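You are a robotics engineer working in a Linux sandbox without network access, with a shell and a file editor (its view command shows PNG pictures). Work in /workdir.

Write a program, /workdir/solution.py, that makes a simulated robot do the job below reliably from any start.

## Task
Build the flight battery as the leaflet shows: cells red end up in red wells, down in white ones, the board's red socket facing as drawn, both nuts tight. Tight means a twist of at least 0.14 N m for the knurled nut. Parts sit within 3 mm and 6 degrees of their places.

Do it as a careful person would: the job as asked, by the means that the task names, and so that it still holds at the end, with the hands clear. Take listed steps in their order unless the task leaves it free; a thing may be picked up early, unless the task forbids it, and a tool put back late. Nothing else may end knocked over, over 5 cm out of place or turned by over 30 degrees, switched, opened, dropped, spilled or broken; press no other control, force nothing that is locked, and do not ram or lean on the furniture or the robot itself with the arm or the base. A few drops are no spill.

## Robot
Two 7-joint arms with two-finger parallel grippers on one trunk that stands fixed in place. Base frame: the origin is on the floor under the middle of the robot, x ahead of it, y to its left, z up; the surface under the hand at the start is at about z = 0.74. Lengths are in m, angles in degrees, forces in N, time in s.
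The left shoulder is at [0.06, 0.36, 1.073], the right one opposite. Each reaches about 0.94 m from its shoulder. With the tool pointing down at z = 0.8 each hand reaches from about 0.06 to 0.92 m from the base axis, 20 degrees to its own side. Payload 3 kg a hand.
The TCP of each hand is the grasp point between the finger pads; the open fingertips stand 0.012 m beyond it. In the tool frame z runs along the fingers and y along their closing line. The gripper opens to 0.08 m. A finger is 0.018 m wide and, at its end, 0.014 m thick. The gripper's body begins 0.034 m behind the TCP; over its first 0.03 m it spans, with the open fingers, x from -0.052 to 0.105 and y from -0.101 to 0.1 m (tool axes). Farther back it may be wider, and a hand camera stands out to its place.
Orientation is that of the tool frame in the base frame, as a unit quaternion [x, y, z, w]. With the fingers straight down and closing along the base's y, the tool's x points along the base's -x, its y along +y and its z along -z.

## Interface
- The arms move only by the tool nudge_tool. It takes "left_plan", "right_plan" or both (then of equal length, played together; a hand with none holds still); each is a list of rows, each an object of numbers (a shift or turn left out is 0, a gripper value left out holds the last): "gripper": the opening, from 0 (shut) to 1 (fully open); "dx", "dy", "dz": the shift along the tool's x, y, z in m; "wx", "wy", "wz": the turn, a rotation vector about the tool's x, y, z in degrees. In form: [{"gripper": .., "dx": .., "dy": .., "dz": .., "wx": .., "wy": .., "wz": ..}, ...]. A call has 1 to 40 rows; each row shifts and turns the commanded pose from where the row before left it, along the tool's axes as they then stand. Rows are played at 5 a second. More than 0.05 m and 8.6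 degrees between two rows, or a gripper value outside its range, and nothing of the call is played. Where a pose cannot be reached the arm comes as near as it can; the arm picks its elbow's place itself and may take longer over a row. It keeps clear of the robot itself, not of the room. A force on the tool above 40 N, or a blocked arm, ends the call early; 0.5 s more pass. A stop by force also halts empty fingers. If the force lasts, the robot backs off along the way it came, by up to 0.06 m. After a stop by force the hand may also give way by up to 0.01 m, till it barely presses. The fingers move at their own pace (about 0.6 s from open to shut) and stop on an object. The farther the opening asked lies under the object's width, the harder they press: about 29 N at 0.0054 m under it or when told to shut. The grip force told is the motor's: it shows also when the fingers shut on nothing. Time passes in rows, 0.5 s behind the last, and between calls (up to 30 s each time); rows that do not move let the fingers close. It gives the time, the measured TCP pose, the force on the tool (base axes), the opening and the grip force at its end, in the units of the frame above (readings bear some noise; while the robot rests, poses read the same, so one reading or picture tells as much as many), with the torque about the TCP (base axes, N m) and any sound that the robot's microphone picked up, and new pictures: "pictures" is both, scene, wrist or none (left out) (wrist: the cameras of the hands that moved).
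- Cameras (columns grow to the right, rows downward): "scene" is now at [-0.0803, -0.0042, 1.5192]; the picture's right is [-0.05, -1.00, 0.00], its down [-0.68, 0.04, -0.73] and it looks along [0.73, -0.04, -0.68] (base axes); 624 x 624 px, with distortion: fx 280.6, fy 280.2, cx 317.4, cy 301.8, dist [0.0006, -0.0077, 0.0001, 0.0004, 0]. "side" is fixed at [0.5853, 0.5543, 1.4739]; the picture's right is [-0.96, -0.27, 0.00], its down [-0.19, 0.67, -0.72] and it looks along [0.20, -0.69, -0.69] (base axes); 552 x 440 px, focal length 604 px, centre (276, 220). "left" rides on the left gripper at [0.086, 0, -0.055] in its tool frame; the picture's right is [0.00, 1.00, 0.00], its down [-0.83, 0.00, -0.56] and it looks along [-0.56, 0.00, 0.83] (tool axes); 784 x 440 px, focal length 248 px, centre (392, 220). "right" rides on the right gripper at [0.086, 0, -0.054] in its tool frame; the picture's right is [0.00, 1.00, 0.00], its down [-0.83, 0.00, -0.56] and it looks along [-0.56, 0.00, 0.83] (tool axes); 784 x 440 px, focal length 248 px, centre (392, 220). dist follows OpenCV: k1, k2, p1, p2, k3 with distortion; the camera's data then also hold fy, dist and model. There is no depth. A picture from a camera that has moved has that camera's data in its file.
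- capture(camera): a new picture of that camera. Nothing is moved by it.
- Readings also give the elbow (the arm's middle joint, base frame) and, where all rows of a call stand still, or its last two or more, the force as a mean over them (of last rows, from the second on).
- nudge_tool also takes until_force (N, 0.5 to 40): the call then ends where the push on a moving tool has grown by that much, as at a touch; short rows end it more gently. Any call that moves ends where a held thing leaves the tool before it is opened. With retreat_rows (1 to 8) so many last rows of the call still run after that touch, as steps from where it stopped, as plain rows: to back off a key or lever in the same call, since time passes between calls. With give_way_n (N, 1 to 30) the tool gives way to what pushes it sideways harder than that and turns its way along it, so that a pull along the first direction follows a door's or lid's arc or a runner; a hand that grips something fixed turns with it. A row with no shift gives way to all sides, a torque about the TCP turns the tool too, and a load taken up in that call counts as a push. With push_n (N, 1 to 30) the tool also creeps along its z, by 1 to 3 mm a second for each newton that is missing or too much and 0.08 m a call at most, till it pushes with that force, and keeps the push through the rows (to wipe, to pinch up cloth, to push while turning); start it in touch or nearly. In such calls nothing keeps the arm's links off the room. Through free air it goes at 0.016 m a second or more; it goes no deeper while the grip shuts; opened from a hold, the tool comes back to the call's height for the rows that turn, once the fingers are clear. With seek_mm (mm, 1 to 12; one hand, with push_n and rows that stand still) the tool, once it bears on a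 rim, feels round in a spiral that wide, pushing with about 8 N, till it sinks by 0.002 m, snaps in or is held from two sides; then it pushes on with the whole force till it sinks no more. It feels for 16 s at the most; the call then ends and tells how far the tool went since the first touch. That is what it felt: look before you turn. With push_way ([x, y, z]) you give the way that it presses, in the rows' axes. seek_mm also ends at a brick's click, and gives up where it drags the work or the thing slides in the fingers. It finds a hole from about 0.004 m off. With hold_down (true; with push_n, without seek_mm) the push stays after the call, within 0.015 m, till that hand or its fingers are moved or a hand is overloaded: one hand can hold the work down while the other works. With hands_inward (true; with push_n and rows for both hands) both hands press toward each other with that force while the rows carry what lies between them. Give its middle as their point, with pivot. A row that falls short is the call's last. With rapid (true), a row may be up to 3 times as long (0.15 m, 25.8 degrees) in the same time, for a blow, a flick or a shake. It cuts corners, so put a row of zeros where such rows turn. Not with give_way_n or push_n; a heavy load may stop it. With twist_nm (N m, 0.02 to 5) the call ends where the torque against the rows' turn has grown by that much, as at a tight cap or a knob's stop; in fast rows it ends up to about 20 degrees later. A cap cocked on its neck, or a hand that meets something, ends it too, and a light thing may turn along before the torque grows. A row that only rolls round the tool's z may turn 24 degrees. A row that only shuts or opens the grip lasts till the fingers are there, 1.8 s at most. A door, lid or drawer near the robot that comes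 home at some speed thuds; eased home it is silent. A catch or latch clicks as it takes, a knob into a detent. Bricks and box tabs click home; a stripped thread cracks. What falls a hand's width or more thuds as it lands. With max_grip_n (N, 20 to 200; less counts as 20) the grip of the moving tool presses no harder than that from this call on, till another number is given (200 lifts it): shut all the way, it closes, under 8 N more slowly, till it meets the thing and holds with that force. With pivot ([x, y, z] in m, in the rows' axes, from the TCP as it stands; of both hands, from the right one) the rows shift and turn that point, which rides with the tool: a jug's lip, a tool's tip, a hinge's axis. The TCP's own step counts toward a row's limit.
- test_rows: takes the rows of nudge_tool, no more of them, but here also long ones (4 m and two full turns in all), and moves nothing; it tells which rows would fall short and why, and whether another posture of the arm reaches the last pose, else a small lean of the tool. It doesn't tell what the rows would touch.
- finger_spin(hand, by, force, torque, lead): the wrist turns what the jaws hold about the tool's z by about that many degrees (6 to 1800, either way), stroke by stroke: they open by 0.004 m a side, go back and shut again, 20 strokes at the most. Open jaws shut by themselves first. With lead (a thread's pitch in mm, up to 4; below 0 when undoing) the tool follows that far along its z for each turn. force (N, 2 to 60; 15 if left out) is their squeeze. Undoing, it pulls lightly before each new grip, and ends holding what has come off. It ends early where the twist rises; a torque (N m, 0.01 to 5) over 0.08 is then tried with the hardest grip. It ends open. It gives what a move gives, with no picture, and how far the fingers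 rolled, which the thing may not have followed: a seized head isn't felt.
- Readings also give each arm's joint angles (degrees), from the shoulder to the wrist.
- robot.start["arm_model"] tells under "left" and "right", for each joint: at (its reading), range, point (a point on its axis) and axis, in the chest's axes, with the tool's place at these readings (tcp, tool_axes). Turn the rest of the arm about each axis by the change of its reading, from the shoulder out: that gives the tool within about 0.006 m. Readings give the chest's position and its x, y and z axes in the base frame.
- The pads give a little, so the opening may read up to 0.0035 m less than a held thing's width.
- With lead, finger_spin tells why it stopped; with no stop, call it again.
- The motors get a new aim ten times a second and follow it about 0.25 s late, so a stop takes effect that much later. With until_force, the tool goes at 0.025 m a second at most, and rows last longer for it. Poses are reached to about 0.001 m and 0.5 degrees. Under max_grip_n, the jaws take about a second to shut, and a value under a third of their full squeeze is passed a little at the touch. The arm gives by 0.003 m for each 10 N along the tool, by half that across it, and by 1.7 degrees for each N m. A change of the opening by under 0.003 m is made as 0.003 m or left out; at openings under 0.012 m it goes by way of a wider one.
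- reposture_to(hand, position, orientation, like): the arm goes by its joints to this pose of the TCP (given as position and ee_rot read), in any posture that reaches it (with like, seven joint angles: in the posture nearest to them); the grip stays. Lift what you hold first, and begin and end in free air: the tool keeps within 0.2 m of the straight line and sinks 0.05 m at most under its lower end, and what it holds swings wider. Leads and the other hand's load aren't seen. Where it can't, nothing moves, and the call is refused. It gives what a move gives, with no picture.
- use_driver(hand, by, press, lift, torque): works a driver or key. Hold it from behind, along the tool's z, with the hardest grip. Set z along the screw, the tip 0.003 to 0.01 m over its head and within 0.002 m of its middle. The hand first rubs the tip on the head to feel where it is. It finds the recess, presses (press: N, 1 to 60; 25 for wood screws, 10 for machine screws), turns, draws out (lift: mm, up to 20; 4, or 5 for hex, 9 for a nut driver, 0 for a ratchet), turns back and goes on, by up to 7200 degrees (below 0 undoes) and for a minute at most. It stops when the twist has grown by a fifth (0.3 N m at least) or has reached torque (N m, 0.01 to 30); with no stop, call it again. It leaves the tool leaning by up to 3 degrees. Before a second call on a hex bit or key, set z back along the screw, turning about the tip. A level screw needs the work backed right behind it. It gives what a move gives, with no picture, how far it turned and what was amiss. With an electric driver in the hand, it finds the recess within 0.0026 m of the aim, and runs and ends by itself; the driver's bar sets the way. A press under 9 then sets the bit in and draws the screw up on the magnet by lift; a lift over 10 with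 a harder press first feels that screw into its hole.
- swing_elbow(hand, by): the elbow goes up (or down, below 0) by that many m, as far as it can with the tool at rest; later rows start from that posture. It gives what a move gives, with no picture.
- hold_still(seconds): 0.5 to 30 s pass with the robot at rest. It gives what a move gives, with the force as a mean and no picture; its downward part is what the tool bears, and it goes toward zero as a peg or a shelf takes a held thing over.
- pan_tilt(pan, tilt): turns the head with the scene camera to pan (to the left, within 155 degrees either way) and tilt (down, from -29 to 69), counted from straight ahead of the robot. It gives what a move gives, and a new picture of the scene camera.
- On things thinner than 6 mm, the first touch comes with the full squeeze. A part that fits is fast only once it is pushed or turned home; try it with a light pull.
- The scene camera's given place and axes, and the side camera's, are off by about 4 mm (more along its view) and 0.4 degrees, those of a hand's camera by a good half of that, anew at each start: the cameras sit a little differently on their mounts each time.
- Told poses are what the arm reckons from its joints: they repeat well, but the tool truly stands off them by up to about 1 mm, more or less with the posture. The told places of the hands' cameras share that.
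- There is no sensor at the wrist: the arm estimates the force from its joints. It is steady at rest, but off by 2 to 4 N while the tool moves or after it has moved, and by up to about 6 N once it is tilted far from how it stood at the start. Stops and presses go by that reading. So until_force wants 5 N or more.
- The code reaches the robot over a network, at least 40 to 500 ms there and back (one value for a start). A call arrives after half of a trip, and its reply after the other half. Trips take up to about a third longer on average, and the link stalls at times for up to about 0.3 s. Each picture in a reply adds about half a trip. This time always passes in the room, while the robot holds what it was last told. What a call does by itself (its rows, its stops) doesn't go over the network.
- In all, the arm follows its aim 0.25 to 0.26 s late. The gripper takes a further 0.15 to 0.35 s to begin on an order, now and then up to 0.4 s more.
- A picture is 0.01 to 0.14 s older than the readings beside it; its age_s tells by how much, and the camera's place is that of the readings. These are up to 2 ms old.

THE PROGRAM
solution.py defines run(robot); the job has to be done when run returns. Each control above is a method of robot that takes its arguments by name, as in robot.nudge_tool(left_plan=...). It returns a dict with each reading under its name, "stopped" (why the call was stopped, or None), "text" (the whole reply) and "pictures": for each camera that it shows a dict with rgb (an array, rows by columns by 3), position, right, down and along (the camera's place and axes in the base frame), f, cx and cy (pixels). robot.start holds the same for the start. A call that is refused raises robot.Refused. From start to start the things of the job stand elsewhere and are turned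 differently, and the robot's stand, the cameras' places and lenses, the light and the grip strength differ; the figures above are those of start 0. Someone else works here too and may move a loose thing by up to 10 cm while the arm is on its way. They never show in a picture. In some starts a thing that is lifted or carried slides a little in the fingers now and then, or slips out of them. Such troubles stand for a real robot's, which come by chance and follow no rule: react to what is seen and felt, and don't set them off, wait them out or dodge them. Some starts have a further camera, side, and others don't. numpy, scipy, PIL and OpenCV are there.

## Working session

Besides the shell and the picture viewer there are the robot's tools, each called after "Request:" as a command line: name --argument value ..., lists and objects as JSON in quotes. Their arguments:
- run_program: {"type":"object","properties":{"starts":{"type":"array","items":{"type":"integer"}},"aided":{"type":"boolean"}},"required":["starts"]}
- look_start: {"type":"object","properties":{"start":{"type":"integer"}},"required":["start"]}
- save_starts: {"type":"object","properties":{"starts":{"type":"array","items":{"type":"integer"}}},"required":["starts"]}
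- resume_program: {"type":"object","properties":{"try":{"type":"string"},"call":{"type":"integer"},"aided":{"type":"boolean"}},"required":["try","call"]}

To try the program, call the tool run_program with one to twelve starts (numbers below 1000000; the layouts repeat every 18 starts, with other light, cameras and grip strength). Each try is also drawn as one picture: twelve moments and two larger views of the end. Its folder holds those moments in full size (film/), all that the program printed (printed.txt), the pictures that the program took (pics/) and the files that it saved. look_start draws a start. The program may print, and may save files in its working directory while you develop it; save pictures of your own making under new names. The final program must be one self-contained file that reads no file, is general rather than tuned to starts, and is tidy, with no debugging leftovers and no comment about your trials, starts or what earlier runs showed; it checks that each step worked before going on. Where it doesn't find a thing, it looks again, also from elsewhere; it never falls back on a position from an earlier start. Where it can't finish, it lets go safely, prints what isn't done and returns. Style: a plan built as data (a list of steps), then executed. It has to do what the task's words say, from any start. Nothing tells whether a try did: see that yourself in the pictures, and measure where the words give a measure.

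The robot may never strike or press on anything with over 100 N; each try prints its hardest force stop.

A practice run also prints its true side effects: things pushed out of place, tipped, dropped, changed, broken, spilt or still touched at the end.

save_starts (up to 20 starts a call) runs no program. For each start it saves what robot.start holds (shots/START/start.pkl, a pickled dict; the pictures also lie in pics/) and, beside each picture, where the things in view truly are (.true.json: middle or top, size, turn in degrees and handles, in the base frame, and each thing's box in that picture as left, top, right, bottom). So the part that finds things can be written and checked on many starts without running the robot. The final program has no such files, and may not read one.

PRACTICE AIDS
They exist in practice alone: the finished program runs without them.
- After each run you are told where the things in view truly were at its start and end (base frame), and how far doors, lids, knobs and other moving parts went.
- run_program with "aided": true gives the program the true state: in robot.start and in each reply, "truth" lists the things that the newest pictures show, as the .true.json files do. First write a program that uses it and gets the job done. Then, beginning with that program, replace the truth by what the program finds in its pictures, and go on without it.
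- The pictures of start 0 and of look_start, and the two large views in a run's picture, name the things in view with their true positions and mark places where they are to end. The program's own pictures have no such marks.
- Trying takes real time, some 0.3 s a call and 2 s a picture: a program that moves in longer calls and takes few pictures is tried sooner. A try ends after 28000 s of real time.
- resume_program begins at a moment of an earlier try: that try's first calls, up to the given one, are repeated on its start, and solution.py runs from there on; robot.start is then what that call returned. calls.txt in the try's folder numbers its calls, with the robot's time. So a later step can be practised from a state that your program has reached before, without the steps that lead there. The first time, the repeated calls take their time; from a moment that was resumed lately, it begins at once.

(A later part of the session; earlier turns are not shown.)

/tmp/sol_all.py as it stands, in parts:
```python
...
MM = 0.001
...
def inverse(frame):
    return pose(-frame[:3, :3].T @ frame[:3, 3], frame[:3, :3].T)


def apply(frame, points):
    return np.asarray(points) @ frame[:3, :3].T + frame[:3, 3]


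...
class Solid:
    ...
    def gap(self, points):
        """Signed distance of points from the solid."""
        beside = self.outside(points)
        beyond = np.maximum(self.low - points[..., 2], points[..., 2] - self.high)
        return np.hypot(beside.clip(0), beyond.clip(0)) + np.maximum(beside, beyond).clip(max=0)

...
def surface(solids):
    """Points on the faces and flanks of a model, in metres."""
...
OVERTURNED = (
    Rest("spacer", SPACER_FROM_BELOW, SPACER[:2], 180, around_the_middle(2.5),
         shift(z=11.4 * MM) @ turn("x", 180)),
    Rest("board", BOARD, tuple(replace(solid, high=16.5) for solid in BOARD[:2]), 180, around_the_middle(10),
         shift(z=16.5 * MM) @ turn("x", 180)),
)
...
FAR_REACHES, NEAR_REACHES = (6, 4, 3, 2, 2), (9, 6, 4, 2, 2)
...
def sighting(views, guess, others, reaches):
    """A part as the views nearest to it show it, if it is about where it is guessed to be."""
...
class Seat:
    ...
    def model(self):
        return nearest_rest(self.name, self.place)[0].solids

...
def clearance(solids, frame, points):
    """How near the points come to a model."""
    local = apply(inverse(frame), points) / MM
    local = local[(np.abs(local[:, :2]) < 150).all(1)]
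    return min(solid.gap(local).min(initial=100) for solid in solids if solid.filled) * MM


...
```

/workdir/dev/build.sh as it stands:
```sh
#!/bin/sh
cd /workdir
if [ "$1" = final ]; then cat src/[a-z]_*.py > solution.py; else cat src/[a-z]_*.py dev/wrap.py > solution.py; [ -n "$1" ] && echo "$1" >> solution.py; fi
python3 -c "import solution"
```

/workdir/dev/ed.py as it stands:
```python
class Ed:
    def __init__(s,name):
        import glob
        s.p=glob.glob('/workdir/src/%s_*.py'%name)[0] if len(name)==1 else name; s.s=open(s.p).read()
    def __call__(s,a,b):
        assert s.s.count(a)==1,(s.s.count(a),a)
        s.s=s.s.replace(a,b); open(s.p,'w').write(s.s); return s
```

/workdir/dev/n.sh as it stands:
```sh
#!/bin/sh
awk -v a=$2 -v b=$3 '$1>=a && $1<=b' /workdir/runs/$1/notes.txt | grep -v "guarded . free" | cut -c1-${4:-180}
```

View /workdir/view/a.png

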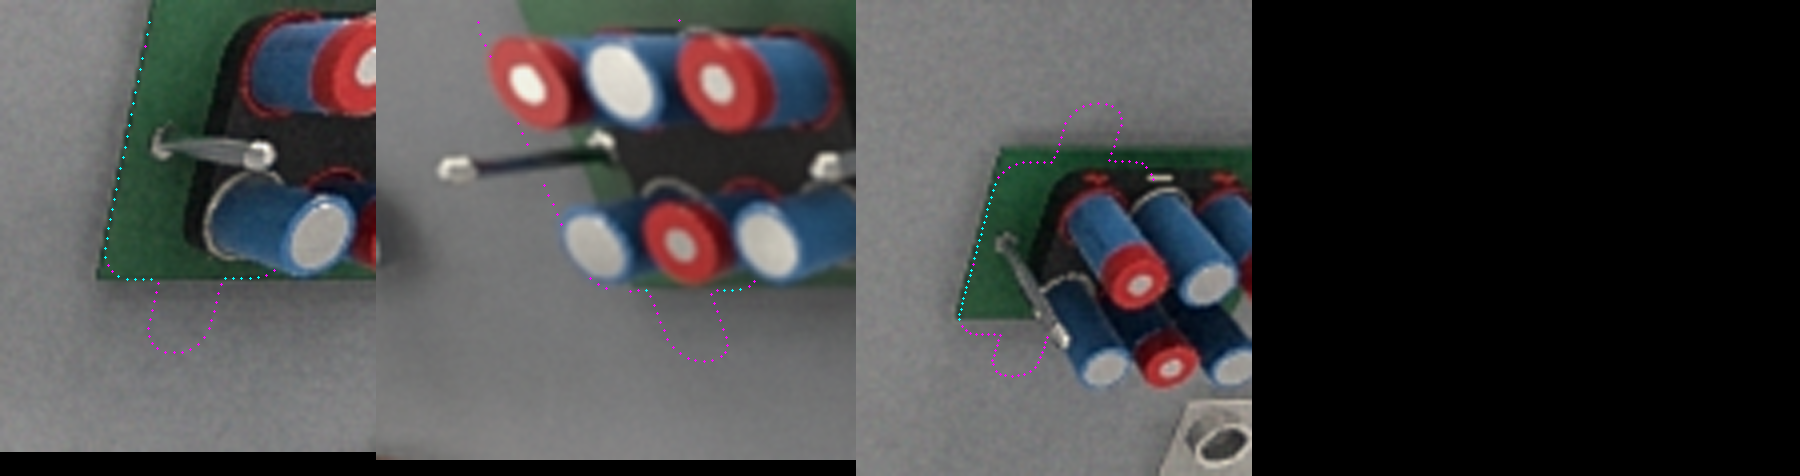

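```bash
cd /workdir/dev; python3 - <<'E'
from ed import Ed
d=Ed('d')
d('''        return found + [sighting(views, guess, others, NEAR_REACHES) for guess in guesses]
''','''        found += [sighting(views, guess, others, NEAR_REACHES) for guess in guesses]
        return [part for part in found if part.rest not in OVERTURNED or not self.inside_pack(part)]
''')
d('''    def resting(self, rest, foot):
''','''    def inside_pack(self, part):
        return clearance(self.pack.solids, self.pack.pose, apply(part.pose, surface(part.solids))) < -5 * MM

    def resting(self, rest, foot):
''')
f=Ed('f')
txt='''def clearance(solids, frame, points):
    """How near the points come to a model."""
    local = apply(inverse(frame), points) / MM
    local = local[(np.abs(local[:, :2]) < 150).all(1)]
    return min(solid.gap(local).min(initial=100) for solid in solids if solid.filled) * MM


'''
f(txt,'')
Ed('b')('''@dataclass(frozen=True)
class Grip:''',txt+'''@dataclass(frozen=True)
class Grip:''')
E
python3 t40.py 030_start91:98; ./build.sh "_DROP.update(p=dict(spacer=0.7,board=0.6),most=4,rows=(3,17))"
```

```text
030_start91 98 6 15s sp4~ q0.81 e[-0. -0.  0.] tilt 12/11
```

Request:
run_program --starts '[141,142,143,144,145,146,147,148]'

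```text
start 141: the program ran to its end; ended at 1074 s after 476 calls; force stops 0; side effects: none; picture: runs/050_start141/film.png
truly, at the start (base frame, m): 
truly, at the end (base frame, m): pack base middle [0.628, 0.073, 0.78], turned 90.0 degrees; flight cell middle [0.61, 0.074, 0.777], turned -127.0 degrees; flight cell middle [0.645, 0.073, 0.777], turned -78.0 degrees; flight cell middle [0.645, 0.097, 0.777], turned -42.0 degrees; flight cell middle [0.645, 0.049, 0.777], turned -67.0 degrees; flight cell middle [0.61, 0.049, 0.777], turned 73.0 degrees; flight cell middle [0.611, 0.097, 0.777], turned -51.0 degrees; cell spacer middle [0.628, 0.073, 0.805], turned -91.0 degrees; contact board middle [0.628, 0.073, 0.82], turned 89.0 degrees; knurled nut middle [0.628, 0.121, 0.82], turned -107.0 degrees; knurled nut middle [0.627, 0.025, 0.82], turned -74.0 degrees; receiver middle [0.72, -0.425, 0.767], turned -90.0 degrees; timer cover middle [0.725, -0.6, 0.78], turned -90.0 degrees; card holder middle [0.72, -0.425, 0.747], turned -90.0 degrees; cell holder middle [0.739, 0.215, 0.748], turned -96.0 degrees
22 cell red end up in the well at (-24, -17.5): the cell slipped out of the left hand
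102 cell red end down in the well at (24, 17.5): the cell slipped out of the left hand
142 spacer: the spacer slipped out of the left hand
160 spacer: the spacer slipped out of the left hand
189 board: the board slipped out of the right hand
207 board: the board slipped out of the right hand
271 screw nut 2 on: the nut has to be set down and taken anew
289 screw nut 2 on: the nut has to be set down and taken anew
476 The flight battery is built.

start 142: the program ran to its end; ended at 787 s after 349 calls; force stops 0; side effects: none; picture: runs/050_start142/film.png
truly, at the start (base frame, m): pack base middle [0.601, -0.149, 0.78], turned -82.0 degrees; flight cell middle [0.591, 0.095, 0.776], turned -15.0 degrees; flight cell middle [0.632, 0.084, 0.776], turned 35.0 degrees; flight cell middle [0.602, 0.135, 0.776], turned 85.0 degrees; flight cell middle [0.642, 0.125, 0.776], turned 135.0 degrees; flight cell middle [0.612, 0.176, 0.776], turned -175.0 degrees; flight cell middle [0.653, 0.165, 0.776], turned -125.0 degrees; cell spacer middle [0.903, -0.156, 0.746], turned -63.0 degrees; contact board middle [0.665, -0.035, 0.748], turned 120.0 degrees; knurled nut middle [0.759, -0.258, 0.746], turned -71.0 degrees; knurled nut middle [0.75, -0.208, 0.746], turned -42.0 degrees; cell holder middle [0.622, 0.13, 0.748], turned -15.0 degrees; flight battery leaflet middle [0.921, 0.109, 0.873], turned -44.0 degrees
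truly, at the end (base frame, m): pack base middle [0.54, -0.034, 0.78], turned -84.0 degrees; flight cell middle [0.52, -0.011, 0.777], turned -39.0 degrees; flight cell middle [0.522, -0.035, 0.777], turned 26.0 degrees; flight cell middle [0.557, -0.032, 0.777], turned 62.0 degrees; flight cell middle [0.525, -0.059, 0.777], turned 110.0 degrees; flight cell middle [0.555, -0.008, 0.777], turned 147.0 degrees; flight cell middle [0.56, -0.056, 0.777], turned -180.0 degrees; cell spacer middle [0.54, -0.033, 0.805], turned -84.0 degrees; contact board middle [0.54, -0.033, 0.82], turned -84.0 degrees; knurled nut middle [0.545, -0.081, 0.819], turned -81.0 degrees; knurled nut middle [0.535, 0.014, 0.82], turned -65.0 degrees; cell holder middle [0.621, 0.13, 0.748], turned -15.0 degrees
101 spacer: the spacer slipped out of the right hand
349 The flight battery is built.

start 143: the program ran to its end; ended at 986 s after 443 calls; force stops 0; side effects: none; picture: runs/050_start143/film.png
truly, at the start (base frame, m): pack base middle [0.81, 0.132, 0.78], turned -87.0 degrees; flight cell middle [0.612, 0.29, 0.772], turned -128.0 degrees; flight cell middle [0.759, 0.314, 0.776], turned -45.0 degrees; flight cell middle [0.804, 0.353, 0.776], turned 5.0 degrees; flight cell middle [0.801, 0.311, 0.776], turned 55.0 degrees; flight cell middle [0.846, 0.349, 0.776], turned 105.0 degrees; flight cell middle [0.842, 0.307, 0.776], turned 155.0 degrees; cell spacer middle [0.639, 0.172, 0.746], turned -104.0 degrees; contact board middle [0.653, -0.016, 0.748], turned -90.0 degrees; knurled nut middle [0.681, -0.175, 0.746], turned -77.0 degrees; knurled nut middle [0.653, -0.216, 0.746], turned -175.0 degrees; receiver middle [0.72, -0.325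, 0.767], turned -90.0 degrees; card holder middle [0.72, -0.325, 0.747], turned -90.0 degrees; cell holder middle [0.802, 0.332, 0.748], turned -95.0 degrees
truly, at the end (base frame, m): pack base middle [0.769, -0.002, 0.78], turned -87.0 degrees; flight cell middle [0.75, 0.021, 0.777], turned -169.0 degrees; flight cell middle [0.787, -0.024, 0.777], turned 21.0 degrees; flight cell middle [0.753, -0.026, 0.777], turned -128.0 degrees; flight cell middle [0.786, 0.0, 0.777], turned -2.0 degrees; flight cell middle [0.751, -0.002, 0.777], turned 79.0 degrees; flight cell middle [0.785, 0.024, 0.777], turned -125.0 degrees; cell spacer middle [0.769, -0.001, 0.805], turned -87.0 degrees; contact board middle [0.769, -0.001, 0.82], turned -87.0 degrees; knurled nut middle [0.772, -0.05, 0.819], turned -142.0 degrees; knurled nut middle [0.766, 0.046, 0.82], turned 69.0 degrees; timer cover middle [0.725, -0.5, 0.78], turned -90.0 degrees; receiver middle [0.72, -0.325, 0.767], turned -90.0 degrees; card holder middle [0.72, -0.325, 0.747], turned -90.0 degrees; cell holder middle [0.803, 0.332, 0.748], turned -95.0 degrees; lap timer leaflet middle [1.014, -0.5, 0.873], turned -90.0 degrees
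55 cell red end down in the well at (0, -17.5): the cell slipped out of the left hand
91 cell red end down in the well at (-24, 17.5): the right hand can't put the cell in as it holds it
145 spacer: the spacer slipped out of the left hand
163 spacer: the spacer slipped out of the right hand
192 board: the board slipped out of the right hand
209 board: the board slipped out of the left hand
443 The flight battery is built.

start 144: the program ran to its end; ended at 791 s after 361 calls; force stops 0; side effects: none; picture: runs/050_start144/film.png
truly, at the start (base frame, m): 
truly, at the end (base frame, m): pack base middle [0.627, 0.21, 0.78], turned 93.0 degrees; flight cell middle [0.645, 0.187, 0.777], turned -140.0 degrees; flight cell middle [0.61, 0.185, 0.777], turned -30.0 degrees; flight cell middle [0.643, 0.235, 0.777], turned 50.0 degrees; flight cell middle [0.609, 0.209, 0.777], turned 117.0 degrees; flight cell middle [0.644, 0.211, 0.777], turned 106.0 degrees; flight cell middle [0.608, 0.233, 0.777], turned 166.0 degrees; cell spacer middle [0.627, 0.21, 0.805], turned -87.0 degrees; contact board middle [0.627, 0.21, 0.82], turned 93.0 degrees; knurled nut middle [0.629, 0.162, 0.82], turned -91.0 degrees; knurled nut middle [0.624, 0.258, 0.819], turned 160.0 degrees; receiver middle [0.72, -0.425, 0.767], turned -90.0 degrees; timer cover middle [0.725, -0.6, 0.78], turned -90.0 degrees; card holder middle [0.72, -0.425, 0.747], turned -90.0 degrees
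84 cell red end down in the well at (24, 17.5): the right hand can't put the cell in as it holds it
127 board: the board slipped out of the right hand
361 The flight battery is built.

start 145: the program ran to its end; ended at 786 s after 360 calls; force stops 0; side effects: none; picture: runs/050_start145/film.png
truly, at the start (base frame, m): pack base middle [0.584, -0.148, 0.78], turned -87.0 degrees; flight cell middle [0.592, 0.131, 0.772], turned -107.0 degrees; flight cell middle [0.727, 0.078, 0.776], turned -35.0 degrees; flight cell middle [0.765, 0.123, 0.776], turned 15.0 degrees; flight cell middle [0.769, 0.081, 0.776], turned 65.0 degrees; flight cell middle [0.807, 0.127, 0.776], turned 115.0 degrees; flight cell middle [0.81, 0.085, 0.776], turned 165.0 degrees; cell spacer middle [0.817, -0.363, 0.746], turned -118.0 degrees; contact board middle [0.754, -0.176, 0.748], turned -100.0 degrees; knurled nut middle [0.673, -0.404, 0.746], turned -98.0 degrees; knurled nut middle [0.651, -0.14, 0.746], turned -93.0 degrees; cell holder middle [0.767, 0.102, 0.748], turned -85.0 degrees; receiver middle [0.72, -0.525, 0.767], turned -90.0 degrees
truly, at the end (base frame, m): pack base middle [0.635, 0.0, 0.78], turned -87.0 degrees; flight cell middle [0.616, 0.023, 0.777], turned -118.0 degrees; flight cell middle [0.617, -0.001, 0.777], turned -62.0 degrees; flight cell middle [0.652, 0.001, 0.777], turned -42.0 degrees; flight cell middle [0.619, -0.025, 0.777], turned 112.0 degrees; flight cell middle [0.651, 0.025, 0.777], turned 89.0 degrees; flight cell middle [0.654, -0.023, 0.777], turned -93.0 degrees; cell spacer middle [0.635, 0.0, 0.805], turned -86.0 degrees; contact board middle [0.635, 0.0, 0.82], turned -86.0 degrees;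 knurled nut middle [0.638, -0.048, 0.819], turned -138.0 degrees; knurled nut middle [0.632, 0.048, 0.82], turned -115.0 degrees; receiver middle [0.72, -0.525, 0.767], turned -90.0 degrees; card holder middle [0.72, -0.525, 0.747], turned -90.0 degrees; timer cover middle [0.725, -0.7, 0.78], turned -90.0 degrees
98 spacer: the spacer slipped out of the right hand
116 spacer: the spacer slipped out of the right hand
360 The flight battery is built.

start 146: the program ran to its end; ended at 686 s after 325 calls; force stops 0; side effects: none; picture: runs/050_start146/film.png
truly, at the start (base frame, m): pack base middle [0.631, -0.038, 0.78], turned 138.0 degrees; flight cell middle [0.752, 0.134, 0.776], turned -69.0 degrees; flight cell middle [0.767, 0.095, 0.776], turned -19.0 degrees; flight cell middle [0.791, 0.15, 0.776], turned 31.0 degrees; flight cell middle [0.806, 0.11, 0.776], turned 81.0 degrees; flight cell middle [0.83, 0.165, 0.776], turned 131.0 degrees; flight cell middle [0.846, 0.126, 0.776], turned -179.0 degrees; cell spacer middle [0.797, -0.016, 0.746], turned -96.0 degrees; contact board middle [0.737, -0.311, 0.748], turned 10.0 degrees; knurled nut middle [0.631, -0.238, 0.746], turned -96.0 degrees; knurled nut middle [0.579, -0.236, 0.746], turned -33.0 degrees; cell holder middle [0.799, 0.13, 0.748], turned -69.0 degrees; receiver middle [0.72, -0.525, 0.767], turned -90.0 degrees
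truly, at the end (base frame, m): pack base middle [0.625, -0.002, 0.78], turned 91.0 degrees; flight cell middle [0.643, -0.026, 0.777], turned -129.0 degrees; flight cell middle [0.642, -0.002, 0.777], turned -48.0 degrees; flight cell middle [0.642, 0.022, 0.777], turned 61.0 degrees; flight cell middle [0.608, -0.003, 0.777], turned 10.0 degrees; flight cell middle [0.608, -0.026, 0.777], turned 73.0 degrees; flight cell middle [0.607, 0.021, 0.777], turned -90.0 degrees; cell spacer middle [0.625, -0.002, 0.805], turned -88.0 degrees; contact board middle [0.625, -0.002, 0.82], turned 91.0 degrees; knurled nut middle [0.626, -0.05, 0.82], turned -106.0 degrees; knurled nut middle [0.624, 0.046, 0.819], turned -104.0 degrees; receiver middle [0.72, -0.525, 0.767], turned -90.0 degrees; card holder middle [0.72, -0.525, 0.747], turned -90.0 degrees; timer cover middle [0.725, -0.7, 0.78], turned -90.0 degrees
325 The flight battery is built.

start 147: the program ran to its end; ended at 851 s after 395 calls; force stops 0; side effects: none; picture: runs/050_start147/film.png
truly, at the start (base frame, m): pack base middle [0.787, -0.146, 0.78], turned 11.0 degrees; flight cell middle [0.559, 0.038, 0.772], turned 50.0 degrees; flight cell middle [0.744, 0.13, 0.776], turned -53.0 degrees; flight cell middle [0.795, 0.161, 0.776], turned -3.0 degrees; flight cell middle [0.785, 0.121, 0.776], turned 47.0 degrees; flight cell middle [0.835, 0.152, 0.776], turned 97.0 degrees; flight cell middle [0.826, 0.111, 0.776], turned 147.0 degrees; cell spacer middle [0.813, -0.314, 0.746], turned 125.0 degrees; contact board middle [0.734, 0.022, 0.748], turned -169.0 degrees; knurled nut middle [0.617, -0.196, 0.746], turned -105.0 degrees; knurled nut middle [0.66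, -0.261, 0.746], turned 164.0 degrees; cell holder middle [0.79, 0.141, 0.748], turned -103.0 degrees
truly, at the end (base frame, m): pack base middle [0.707, -0.12, 0.78], turned 102.0 degrees; flight cell middle [0.73, -0.14, 0.777], turned 63.0 degrees; flight cell middle [0.725, -0.116, 0.777], turned -71.0 degrees; flight cell middle [0.691, -0.124, 0.777], turned -36.0 degrees; flight cell middle [0.72, -0.093, 0.777], turned 27.0 degrees; flight cell middle [0.696, -0.147, 0.777], turned 94.0 degrees; flight cell middle [0.685, -0.101, 0.777], turned -77.0 degrees; cell spacer middle [0.708, -0.12, 0.805], turned -77.0 degrees; contact board middle [0.707, -0.12, 0.82], turned 103.0 degrees; knurled nut middle [0.718, -0.167, 0.82], turned -109.0 degrees; knurled nut middle [0.697, -0.073, 0.819], turned 100.0 degrees; receiver middle [0.72, -0.525, 0.767], turned -90.0 degrees; card holder middle [0.72, -0.525, 0.747], turned -90.0 degrees; timer cover middle [0.725, -0.7, 0.78], turned -90.0 degrees
34 cell red end up in the well at (24, -17.5): the cell slipped out of the left hand
96 cell red end down in the well at (24, 17.5): the cell slipped out of the left hand
134 spacer: the spacer slipped out of the right hand
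395 The flight battery is built.

start 148: the program ran to its end; ended at 1058 s after 437 calls; force stops 0; side effects: none; picture: runs/050_start148/film.png
truly, at the start (base frame, m): pack base middle [0.644, 0.171, 0.78], turned 28.0 degrees; flight cell middle [0.667, 0.014, 0.776], turned -107.0 degrees; flight cell middle [0.655, -0.027, 0.776], turned -57.0 degrees; flight cell middle [0.707, 0.001, 0.776], turned -7.0 degrees; flight cell middle [0.695, -0.039, 0.776], turned 43.0 degrees; flight cell middle [0.747, -0.011, 0.776], turned 93.0 degrees; flight cell middle [0.735, -0.051, 0.776], turned 143.0 degrees; cell spacer middle [0.725, -0.193, 0.746], turned -104.0 degrees; contact board middle [0.681, -0.38, 0.748], turned 21.0 degrees; knurled nut middle [0.627, -0.192, 0.746], turned -16.0 degrees; knurled nut middle [0.619, -0.288, 0.746], turned -63.0 degrees; cell holder middle [0.701, -0.019, 0.748], turned -107.0 degrees
truly, at the end (base frame, m): pack base middle [0.604, 0.134, 0.78], turned 78.0 degrees; flight cell middle [0.625, 0.154, 0.777], turned -142.0 degrees; flight cell middle [0.621, 0.13, 0.777], turned -85.0 degrees; flight cell middle [0.616, 0.107, 0.777], turned -48.0 degrees; flight cell middle [0.587, 0.137, 0.777], turned -14.0 degrees; flight cell middle [0.582, 0.114, 0.777], turned 67.0 degrees; flight cell middle [0.591, 0.161, 0.777], turned -164.0 degrees; cell spacer middle [0.604, 0.134, 0.805], turned -102.0 degrees; contact board middle [0.604, 0.133, 0.82], turned 78.0 degrees; knurled nut middle [0.594, 0.087, 0.82], turned -140.0 degrees; knurled nut middle [0.613, 0.181, 0.82], turned -9.0 degrees; receiver middle [0.72, -0.525, 0.767], turned -90.0 degrees; card holder middle [0.72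, -0.525, 0.747], turned -90.0 degrees; timer cover middle [0.725, -0.7, 0.78], turned -90.0 degrees
22 cell red end up in the well at (-24, -17.5): the cell slipped out of the left hand
39 cell red end up in the well at (-24, -17.5): the cell slipped out of the left hand
137 spacer: the spacer slipped out of the right hand
155 spacer: the spacer slipped out of the right hand
184 board: the board slipped out of the right hand
212 screw nut 1 on: the fingers missed the nut
437 The flight battery is built.
```

```bash
cd /workdir/dev; ./build.sh; cp -r ../src /tmp/src_v051; ./n.sh 050_start141 225 300 170
```

```text
 225   measure l board q0.88 n184/1 [-0.1  0.  18.8] moved [-0.2 -0.   0.3] [-0.   0.  -0.1] z 826.2 
 225   locate base q0.75 n263/1  [629.1  76.4 740.2] y90.1 t[0. 0.] moved [-0.2 -0.2  0. ] 
 226    guarded l stop off [-0.2 -0.2  2.7] F [0.9, -0.3, 1.0]
 228   locate base q0.78 n397/1  [629.1  76.2 740.1] y90.1 t[ 0. -0.] moved [-0.  -0.2 -0.1] 
 228   seated board True q0.96 n193/2 [ 0.2 -0.1 -0.2]
 228 STEP screw nut 1 on t 561.3 real 330
 231   locate nut q1.00 n31/1  [ 576.8 -169.   740. ] y-0.0 t[-0.  0.] moved [-1.4 -0.6 -0. ] 
 231  grasp right nut 6 x 0.0 w 19.7 tips 3.5 yaw 60 pitch 0
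 234  took w 18.6 N 36.5
 235   measure r nut q0.79 n22/6 [-0.1  0.  15.7] moved [-0.1  0.  -0. ] [-0.  0.  0.] z 834.1 
 235   locate base q0.71 n213/1  [629.5  76.9 740.2] y90.2 t[-0. -0.] moved [0.4 0.7 0.1] 
 237   measure r nut q0.79 n22/6 [-0.1  0.1 15.7] moved [-0.  0.  0.] [-0.  0. -0.] z 826.4 
 237   locate base q0.90 n70/17  [629.8  76.3 740.3] y90.1 t[-0.  0.] moved [ 0.2 -0.6  0. ] 
 238    guarded r stop off [ 0.4 -0.1  3.1] F [0.5, 2.1, 1.5]
 240   locate base q0.68 n258/1  [629.5  76.6 740.1] y90.5 t[-0.  0.] moved [-0.3  0.4 -0.1] 
 240   seated nut True q0.68 n21/4 [0.2 0.2 0.4]
 242   locate base q0.69 n311/1  [629.9  76.5 740.4] y90.3 t[-0. -0.] moved [ 0.4 -0.1  0.3] 
 247   locate base q0.93 n75/17  [630.7  75.4 740.6] y89.3 t[-0.  0.] moved [ 0.8 -1.2  0.2] 
 250   locate base q0.94 n77/17  [630.5  74.6 740.7] y89.9 t[-0.  0.] moved [-0.1 -0.7  0.1] 
 253   locate base q0.95 n78/17  [630.8  73.9 740.7] y89.9 t[-0.  0.] moved [ 0.3 -0.8 -0. ] 
 256   locate base q0.90 n74/17  [630.7  73.4 740.7] y91.4 t[-0. -0.] moved [-0.  -0.4 -0.1] 
 259   locate base q0.95 n79/17  [630.6  73.  740.6] y91.9 t[-0.  0.] moved [-0.1 -0.4 -0. ] 
 262   locate base q0.93 n78/17  [630.9  72.6 740.6] y91.9 t[-0. -0.] moved [ 0.3 -0.4 -0. ] 
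 265   locate base q0.92 n76/17  [630.9  72.3 740.7] y92.0 t[-0.  0.] moved [-0.  -0.3  0.1] 
 266 STEP screw nut 2 on t 664.6 real 402
 268   locate nut q-  [622.8 -57.  749.9] y-50.0 t[ 36.8 -43.9] moved [0. 0. 0.] 
 268  grasp right nut 7 x 4 w 19.7 tips 4 yaw 180 pitch -24
 271  took w 18.2 N 37.0
 271 PRINT screw nut 2 on: the nut has to be set down and taken anew
 273    guarded r stop off [ 0.  -0.2 15.3] F [-1.2, 1.6, 4.2]
 281  survey missing [] ba0(629 71 740 0.73) nu7(653 -38 750 0.83)
 283   locate base q0.80 n351/1  [630.1  71.5 740.3] y92.1 t[ 0. -0.] moved [0.9 1.  0.3] 
 283   seated nut False q0.13 n4/4 [-0.4 -0.  -4.9]
 286   locate nut q-  [652.8 -38.4 749.9] y-60.0 t[ 28.6 -49.6] moved [0. 0. 0.] 
 286  grasp right nut 7 x 4 w 19.7 tips 4 yaw 180 pitch -24
 289  took w 18.9 N 36.5
 289 PRINT screw nut 2 on: the nut has to be set down and taken anew
 291    guarded r stop off [-1.1 -0.5 15.8] F [-1.9, 1.8, 3.7]
 300  survey missing [] ba0(629 71 740 0.74) nu6(631 -61 740 1.00)
```

Request:
run_program --starts '[149,150,151,152,153,154,155,156,157,158,159,160]'

```text
start 149: the program ran to its end; ended at 756 s after 360 calls; force stops 0; side effects: none; picture: runs/051_start149/film.png
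truly, at the start (base frame, m): pack base middle [0.814, 0.15, 0.78], turned 12.0 degrees; flight cell middle [0.758, 0.33, 0.776], turned -78.0 degrees; flight cell middle [0.767, 0.289, 0.776], turned -28.0 degrees; flight cell middle [0.799, 0.339, 0.776], turned 22.0 degrees; flight cell middle [0.808, 0.298, 0.776], turned 72.0 degrees; flight cell middle [0.84, 0.347, 0.776], turned 122.0 degrees; flight cell middle [0.849, 0.306, 0.776], turned 172.0 degrees; cell spacer middle [0.606, 0.167, 0.746], turned 178.0 degrees; contact board middle [0.716, -0.091, 0.748], turned -92.0 degrees; knurled nut middle [0.616, -0.022, 0.746], turned -167.0 degrees; knurled nut middle [0.709, -0.003, 0.746], turned 145.0 degrees; cell holder middle [0.804, 0.318, 0.748], turned -78.0 degrees; receiver middle [0.72, -0.325, 0.767], turned -90.0 degrees; card holder middle [0.72, -0.325, 0.747], turned -90.0 degrees
truly, at the end (base frame, m): pack base middle [0.722, 0.121, 0.78], turned 95.0 degrees; flight cell middle [0.741, 0.098, 0.777], turned -133.0 degrees; flight cell middle [0.739, 0.122, 0.777], turned -66.0 degrees; flight cell middle [0.737, 0.146, 0.777], turned 59.0 degrees; flight cell middle [0.704, 0.119, 0.777], turned 17.0 degrees; flight cell middle [0.707, 0.095, 0.777], turned 83.0 degrees; flight cell middle [0.702, 0.143, 0.777], turned -133.0 degrees; cell spacer middle [0.722, 0.121, 0.805], turned 95.0 degrees; contact board middle [0.722, 0.121, 0.82], turned 95.0 degrees; knurled nut middle [0.718, 0.169, 0.819], turned 74.0 degrees; knurled nut middle [0.726, 0.073, 0.82], turned 42.0 degrees; timer cover middle [0.725, -0.5, 0.78], turned -90.0 degrees; receiver middle [0.72, -0.325, 0.767], turned -90.0 degrees; card holder middle [0.72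, -0.325, 0.747], turned -90.0 degrees; cell holder middle [0.804, 0.318, 0.748], turned -78.0 degrees; lap timer leaflet middle [1.014, -0.5, 0.873], turned -90.0 degrees
100 cell red end down in the well at (24, 17.5): the right hand can't put the cell in as it holds it
360 The flight battery is built.

start 150: the program ran to its end; ended at 682 s after 325 calls; force stops 0; side effects: none; picture: runs/051_start150/film.png
truly, at the start (base frame, m): 
truly, at the end (base frame, m): pack base middle [0.709, -0.028, 0.78], turned 93.0 degrees; flight cell middle [0.728, -0.051, 0.777], turned -137.0 degrees; flight cell middle [0.727, -0.027, 0.777], turned -72.0 degrees; flight cell middle [0.725, -0.003, 0.777], turned 56.0 degrees; flight cell middle [0.692, -0.029, 0.777], turned 15.0 degrees; flight cell middle [0.693, -0.053, 0.777], turned 79.0 degrees; flight cell middle [0.69, -0.005, 0.777], turned -123.0 degrees; cell spacer middle [0.709, -0.028, 0.805], turned -87.0 degrees; contact board middle [0.709, -0.028, 0.82], turned 93.0 degrees; knurled nut middle [0.707, 0.02, 0.819], turned -92.0 degrees; knurled nut middle [0.711, -0.076, 0.82], turned 128.0 degrees; receiver middle [0.72, -0.425, 0.767], turned -90.0 degrees; timer cover middle [0.725, -0.6, 0.78], turned -90.0 degrees; card holder middle [0.72, -0.425, 0.747], turned -90.0 degrees; cell holder middle [0.681, 0.202, 0.748], turned -95.0 degrees
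325 The flight battery is built.

start 151: the program ran to its end; ended at 743 s after 358 calls; force stops 0; side effects: none; picture: runs/051_start151/film.png
truly, at the start (base frame, m): 
truly, at the end (base frame, m): pack base middle [0.706, 0.003, 0.78], turned -109.0 degrees; flight cell middle [0.697, 0.032, 0.777], turned -69.0 degrees; flight cell middle [0.689, 0.009, 0.777], turned -62.0 degrees; flight cell middle [0.714, -0.025, 0.777], turned -10.0 degrees; flight cell middle [0.681, -0.013, 0.777], turned 82.0 degrees; flight cell middle [0.73, 0.02, 0.777], turned 42.0 degrees; flight cell middle [0.722, -0.002, 0.777], turned 126.0 degrees; cell spacer middle [0.705, 0.004, 0.805], turned 71.0 degrees; contact board middle [0.705, 0.004, 0.82], turned -109.0 degrees; knurled nut middle [0.721, 0.049, 0.82], turned 27.0 degrees; knurled nut middle [0.69, -0.042, 0.819], turned 4.0 degrees; receiver middle [0.72, -0.475, 0.767], turned -90.0 degrees; card holder middle [0.72, -0.475, 0.747], turned -90.0 degrees; timer cover middle [0.725, -0.65, 0.78], turned -90.0 degrees; cell holder middle [0.655, 0.157, 0.748], turned -78.0 degrees
98 spacer: the spacer slipped out of the right hand
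114 spacer: the fingers met something on their way to the spacer
358 The flight battery is built.

start 152: the program ran to its end; ended at 806 s after 343 calls; force stops 0; side effects: none; picture: runs/051_start152/film.png
truly, at the start (base frame, m): 
truly, at the end (base frame, m): pack base middle [0.626, 0.0, 0.78], turned 93.0 degrees; flight cell middle [0.609, -0.001, 0.777], turned -108.0 degrees; flight cell middle [0.61, -0.025, 0.777], turned -88.0 degrees; flight cell middle [0.643, 0.025, 0.777], turned -38.0 degrees; flight cell middle [0.608, 0.023, 0.777], turned -35.0 degrees; flight cell middle [0.644, 0.001, 0.777], turned 77.0 degrees; flight cell middle [0.645, -0.023, 0.777], turned -160.0 degrees; cell spacer middle [0.627, 0.0, 0.806], turned 93.0 degrees; contact board middle [0.627, 0.0, 0.82], turned 93.0 degrees; knurled nut middle [0.624, 0.048, 0.82], turned -36.0 degrees; knurled nut middle [0.629, -0.048, 0.82], turned -107.0 degrees; receiver middle [0.72, -0.425, 0.767], turned -90.0 degrees; timer cover middle [0.725, -0.6, 0.78], turned -90.0 degrees; card holder middle [0.72, -0.425, 0.747], turned -90.0 degrees; cell holder middle [0.72, 0.26, 0.748], turned -82.0 degrees
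110 board: the fingers missed the board
343 The flight battery is built.

start 153: the program ran to its end; ended at 677 s after 327 calls; force stops 0; side effects: none; picture: runs/051_start153/film.png
truly, at the start (base frame, m): 
truly, at the end (base frame, m): pack base middle [0.621, -0.002, 0.78], turned -95.0 degrees; flight cell middle [0.602, -0.024, 0.777], turned -107.0 degrees; flight cell middle [0.641, 0.02, 0.777], turned -59.0 degrees; flight cell middle [0.606, 0.023, 0.777], turned -38.0 degrees; flight cell middle [0.639, -0.003, 0.777], turned -5.0 degrees; flight cell middle [0.604, 0.0, 0.777], turned 90.0 degrees; flight cell middle [0.637, -0.027, 0.777], turned -151.0 degrees; cell spacer middle [0.621, -0.002, 0.805], turned 85.0 degrees; contact board middle [0.621, -0.001, 0.82], turned -95.0 degrees; knurled nut middle [0.626, 0.046, 0.819], turned -58.0 degrees; knurled nut middle [0.617, -0.05, 0.82], turned 135.0 degrees; receiver middle [0.72, -0.475, 0.767], turned -90.0 degrees; card holder middle [0.72, -0.475, 0.747], turned -90.0 degrees; timer cover middle [0.725, -0.65, 0.78], turned -90.0 degrees
327 The flight battery is built.

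start 154: the program ran to its end; ended at 755 s after 287 calls; force stops 0; side effects: none; picture: runs/051_start154/film.png
truly, at the start (base frame, m): pack base middle [0.783, 0.119, 0.78], turned -75.0 degrees; flight cell middle [0.587, 0.289, 0.772], turned -53.0 degrees; flight cell middle [0.723, 0.272, 0.776], turned -71.0 degrees; flight cell middle [0.78, 0.286, 0.776], turned -21.0 degrees; flight cell middle [0.759, 0.25, 0.776], turned 29.0 degrees; flight cell middle [0.816, 0.265, 0.776], turned 79.0 degrees; flight cell middle [0.795, 0.229, 0.776], turned 129.0 degrees; cell spacer middle [0.763, -0.038, 0.746], turned -22.0 degrees; contact board middle [0.647, -0.198, 0.748], turned 172.0 degrees; knurled nut middle [0.632, -0.031, 0.746], turned -101.0 degrees; knurled nut middle [0.651, 0.166, 0.746], turned -7.0 degrees; receiver middle [0.72, -0.325, 0.767], turned -90.0 degrees; card holder middle [0.72, -0.325, 0.747], turned -90.0 degrees
truly, at the end (base frame, m): pack base middle [0.705, 0.113, 0.78], turned -80.0 degrees; flight cell middle [0.684, 0.133, 0.777], turned -72.0 degrees; flight cell middle [0.688, 0.109, 0.777], turned -91.0 degrees; flight cell middle [0.692, 0.086, 0.777], turned -113.0 degrees; flight cell middle [0.723, 0.116, 0.777], turned -4.0 degrees; flight cell middle [0.718, 0.14, 0.777], turned -17.0 degrees; flight cell middle [0.727, 0.092, 0.777], turned 91.0 degrees; cell spacer middle [0.706, 0.113, 0.806], turned -80.0 degrees; contact board middle [0.715, 0.116, 0.82], turned -68.0 degrees; knurled nut middle [0.697, 0.16, 0.82], turned 155.0 degrees; knurled nut middle [0.707, 0.078, 0.823], turned -153.0 degrees; timer cover middle [0.725, -0.5, 0.78], turned -90.0 degrees;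 receiver middle [0.72, -0.325, 0.767], turned -90.0 degrees; card holder middle [0.72, -0.325, 0.747], turned -90.0 degrees; cell holder middle [0.77, 0.268, 0.748], turned -121.0 degrees; lap timer leaflet middle [1.014, -0.5, 0.873], turned -90.0 degrees
166 screw nut 2 on: the nut is not in its place
185 screw nut 2 on: the base has moved
195 screw nut 2 on: there is no such part that can be taken
216 screw nut 2 on: the nut is not in its place
233 screw nut 2 on: the fingers met something on their way to the nut
244 screw nut 2 on: there is no such part that can be taken
254 screw nut 2 on: there is no such part that can be taken
264 screw nut 2 on: there is no such part that can be taken
274 screw nut 2 on: there is no such part that can be taken
284 screw nut 2 on: there is no such part that can be taken
287 Not done: screw nut 2 on; turn nut 1 down to the board; tighten nut 2; tighten nut 1; hands clear

start 155: the program ran to its end; ended at 698 s after 324 calls; force stops 0; side effects: none; picture: runs/051_start155/film.png
truly, at the start (base frame, m): 
truly, at the end (base frame, m): pack base middle [0.63, 0.132, 0.78], turned -82.0 degrees; flight cell middle [0.609, 0.154, 0.777], turned -127.0 degrees; flight cell middle [0.612, 0.13, 0.777], turned -62.0 degrees; flight cell middle [0.616, 0.106, 0.777], turned -26.0 degrees; flight cell middle [0.647, 0.134, 0.777], turned -7.0 degrees; flight cell middle [0.644, 0.158, 0.777], turned 73.0 degrees; flight cell middle [0.65, 0.111, 0.777], turned -51.0 degrees; cell spacer middle [0.63, 0.132, 0.805], turned -82.0 degrees; contact board middle [0.63, 0.132, 0.82], turned -82.0 degrees; knurled nut middle [0.623, 0.18, 0.82], turned -136.0 degrees; knurled nut middle [0.636, 0.085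, 0.819], turned -144.0 degrees; timer cover middle [0.725, -0.5, 0.78], turned -90.0 degrees; receiver middle [0.72, -0.325, 0.767], turned -90.0 degrees; card holder middle [0.72, -0.325, 0.747], turned -90.0 degrees; lap timer leaflet middle [1.014, -0.5, 0.873], turned -90.0 degrees
324 The flight battery is built.

start 156: the program ran to its end; ended at 765 s after 342 calls; force stops 0; side effects: none; picture: runs/051_start156/film.png
truly, at the start (base frame, m): pack base middle [0.603, -0.043, 0.78], turned -93.0 degrees; flight cell middle [0.663, 0.146, 0.776], turned -66.0 degrees; flight cell middle [0.679, 0.107, 0.776], turned -16.0 degrees; flight cell middle [0.701, 0.163, 0.776], turned 34.0 degrees; flight cell middle [0.718, 0.124, 0.776], turned 84.0 degrees; flight cell middle [0.739, 0.18, 0.776], turned 134.0 degrees; flight cell middle [0.756, 0.141, 0.776], turned -176.0 degrees; cell spacer middle [0.842, -0.338, 0.746], turned -89.0 degrees; contact board middle [0.782, -0.087, 0.748], turned -81.0 degrees; knurled nut middle [0.589, -0.287, 0.746], turned -150.0 degrees; knurled nut middle [0.674, -0.291, 0.746], turned 126.0 degrees; cell holder middle [0.709, 0.144, 0.748], turned -66.0 degrees
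truly, at the end (base frame, m): pack base middle [0.628, -0.015, 0.78], turned -71.0 degrees; flight cell middle [0.603, 0.002, 0.777], turned -124.0 degrees; flight cell middle [0.636, 0.014, 0.777], turned -12.0 degrees; flight cell middle [0.619, -0.043, 0.777], turned 71.0 degrees; flight cell middle [0.644, -0.009, 0.777], turned 30.0 degrees; flight cell middle [0.611, -0.02, 0.777], turned 122.0 degrees; flight cell middle [0.652, -0.032, 0.777], turned -134.0 degrees; cell spacer middle [0.628, -0.015, 0.805], turned -71.0 degrees; contact board middle [0.628, -0.015, 0.82], turned -71.0 degrees; knurled nut middle [0.612, 0.03, 0.82], turned -161.0 degrees; knurled nut middle [0.643, -0.061, 0.819], turned 102.0 degrees; receiver middle [0.72, -0.525, 0.767], turned -90.0 degrees; card holder middle [0.72, -0.525, 0.747], turned -90.0 degrees; timer cover middle [0.725, -0.7, 0.78], turned -90.0 degrees
98 spacer: the fingers missed the spacer
342 The flight battery is built.

start 157: the program ran to its end; ended at 699 s after 328 calls; force stops 0; side effects: none; picture: runs/051_start157/film.png
truly, at the start (base frame, m): 
truly, at the end (base frame, m): pack base middle [0.724, -0.092, 0.78], turned 98.0 degrees; flight cell middle [0.744, -0.114, 0.777], turned -133.0 degrees; flight cell middle [0.741, -0.09, 0.777], turned 23.0 degrees; flight cell middle [0.738, -0.066, 0.777], turned -19.0 degrees; flight cell middle [0.707, -0.095, 0.777], turned 19.0 degrees; flight cell middle [0.71, -0.118, 0.777], turned 85.0 degrees; flight cell middle [0.703, -0.071, 0.777], turned -133.0 degrees; cell spacer middle [0.724, -0.092, 0.805], turned -82.0 degrees; contact board middle [0.723, -0.092, 0.82], turned 98.0 degrees; knurled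 nut middle [0.717, -0.045, 0.819], turned 23.0 degrees; knurled nut middle [0.73, -0.14, 0.82], turned 64.0 degrees; receiver middle [0.72, -0.475, 0.767], turned -90.0 degrees; card holder middle [0.72, -0.475, 0.747], turned -90.0 degrees; timer cover middle [0.725, -0.65, 0.78], turned -90.0 degrees; cell holder middle [0.726, 0.205, 0.748], turned -80.0 degrees
328 The flight battery is built.

start 158: the program ran to its end; ended at 792 s after 366 calls; force stops 0; side effects: none; picture: runs/051_start158/film.png
truly, at the start (base frame, m): 
truly, at the end (base frame, m): pack base middle [0.63, -0.011, 0.78], turned -85.0 degrees; flight cell middle [0.611, 0.012, 0.777], turned -135.0 degrees; flight cell middle [0.645, 0.015, 0.777], turned -98.0 degrees; flight cell middle [0.65, -0.032, 0.777], turned 62.0 degrees; flight cell middle [0.648, -0.009, 0.777], turned -73.0 degrees; flight cell middle [0.613, -0.012, 0.777], turned 50.0 degrees; flight cell middle [0.615, -0.036, 0.777], turned 115.0 degrees; cell spacer middle [0.63, -0.01, 0.805], turned -84.0 degrees; contact board middle [0.63, -0.01, 0.82], turned -85.0 degrees; knurled nut middle [0.626, 0.037, 0.82], turned -116.0 degrees; knurled nut middle [0.635, -0.058, 0.819], turned 119.0 degrees; receiver middle [0.72, -0.525, 0.767], turned -90.0 degrees; card holder middle [0.72, -0.525, 0.747], turned -90.0 degrees; timer cover middle [0.725, -0.7, 0.78], turned -90.0 degrees
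366 The flight battery is built.

start 159: the program ran to its end; ended at 725 s after 345 calls; force stops 0; side effects: none; picture: runs/051_start159/film.png
truly, at the start (base frame, m): 
truly, at the end (base frame, m): pack base middle [0.629, 0.077, 0.78], turned 92.0 degrees; flight cell middle [0.648, 0.054, 0.777], turned -141.0 degrees; flight cell middle [0.647, 0.078, 0.777], turned -75.0 degrees; flight cell middle [0.612, 0.077, 0.777], turned -39.0 degrees; flight cell middle [0.646, 0.102, 0.777], turned 11.0 degrees; flight cell middle [0.613, 0.053, 0.777], turned 75.0 degrees; flight cell middle [0.611, 0.101, 0.777], turned 62.0 degrees; cell spacer middle [0.629, 0.077, 0.805], turned 92.0 degrees; contact board middle [0.629, 0.077, 0.82], turned 92.0 degrees; knurled nut middle [0.627, 0.125, 0.819], turned -155.0 degrees; knurled nut middle [0.631, 0.029, 0.82], turned -43.0 degrees; receiver middle [0.72, -0.425, 0.767], turned -90.0 degrees; timer cover middle [0.725, -0.6, 0.78], turned -90.0 degrees; card holder middle [0.72, -0.425, 0.747], turned -90.0 degrees; cell holder middle [0.738, 0.214, 0.748], turned -97.0 degrees
44 cell red end up in the well at (0, 17.5): the cell slipped out of the left hand
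345 The flight battery is built.

start 160: the program ran to its end; ended at 704 s after 336 calls; force stops 0; side effects: none; picture: runs/051_start160/film.png
truly, at the start (base frame, m): pack base middle [0.601, -0.149, 0.78], turned -82.0 degrees; flight cell middle [0.591, 0.095, 0.776], turned -15.0 degrees; flight cell middle [0.632, 0.084, 0.776], turned 35.0 degrees; flight cell middle [0.602, 0.135, 0.776], turned 85.0 degrees; flight cell middle [0.642, 0.125, 0.776], turned 135.0 degrees; flight cell middle [0.612, 0.176, 0.776], turned -175.0 degrees; flight cell middle [0.653, 0.165, 0.776], turned -125.0 degrees; cell spacer middle [0.903, -0.156, 0.746], turned -63.0 degrees; contact board middle [0.665, -0.035, 0.748], turned 120.0 degrees; knurled nut middle [0.759, -0.258, 0.746], turned -71.0 degrees; knurled nut middle [0.75, -0.208, 0.746], turned -42.0 degrees; cell holder middle [0.622, 0.13, 0.748], turned -15.0 degrees; flight battery leaflet middle [0.921, 0.109, 0.873], turned -44.0 degrees
truly, at the end (base frame, m): pack base middle [0.546, -0.035, 0.78], turned -95.0 degrees; flight cell middle [0.53, -0.009, 0.777], turned -49.0 degrees; flight cell middle [0.528, -0.033, 0.777], turned 15.0 degrees; flight cell middle [0.563, -0.036, 0.777], turned 69.0 degrees; flight cell middle [0.527, -0.057, 0.777], turned 99.0 degrees; flight cell middle [0.565, -0.012, 0.777], turned 137.0 degrees; flight cell middle [0.561, -0.06, 0.777], turned 170.0 degrees; cell spacer middle [0.546, -0.035, 0.805], turned -95.0 degrees; contact board middle [0.546, -0.035, 0.82], turned -95.0 degrees; knurled nut middle [0.542, -0.083, 0.819], turned -146.0 degrees; knurled nut middle [0.55, 0.013, 0.82], turned -56.0 degrees; cell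 holder middle [0.622, 0.13, 0.748], turned -15.0 degrees
336 The flight battery is built.
```

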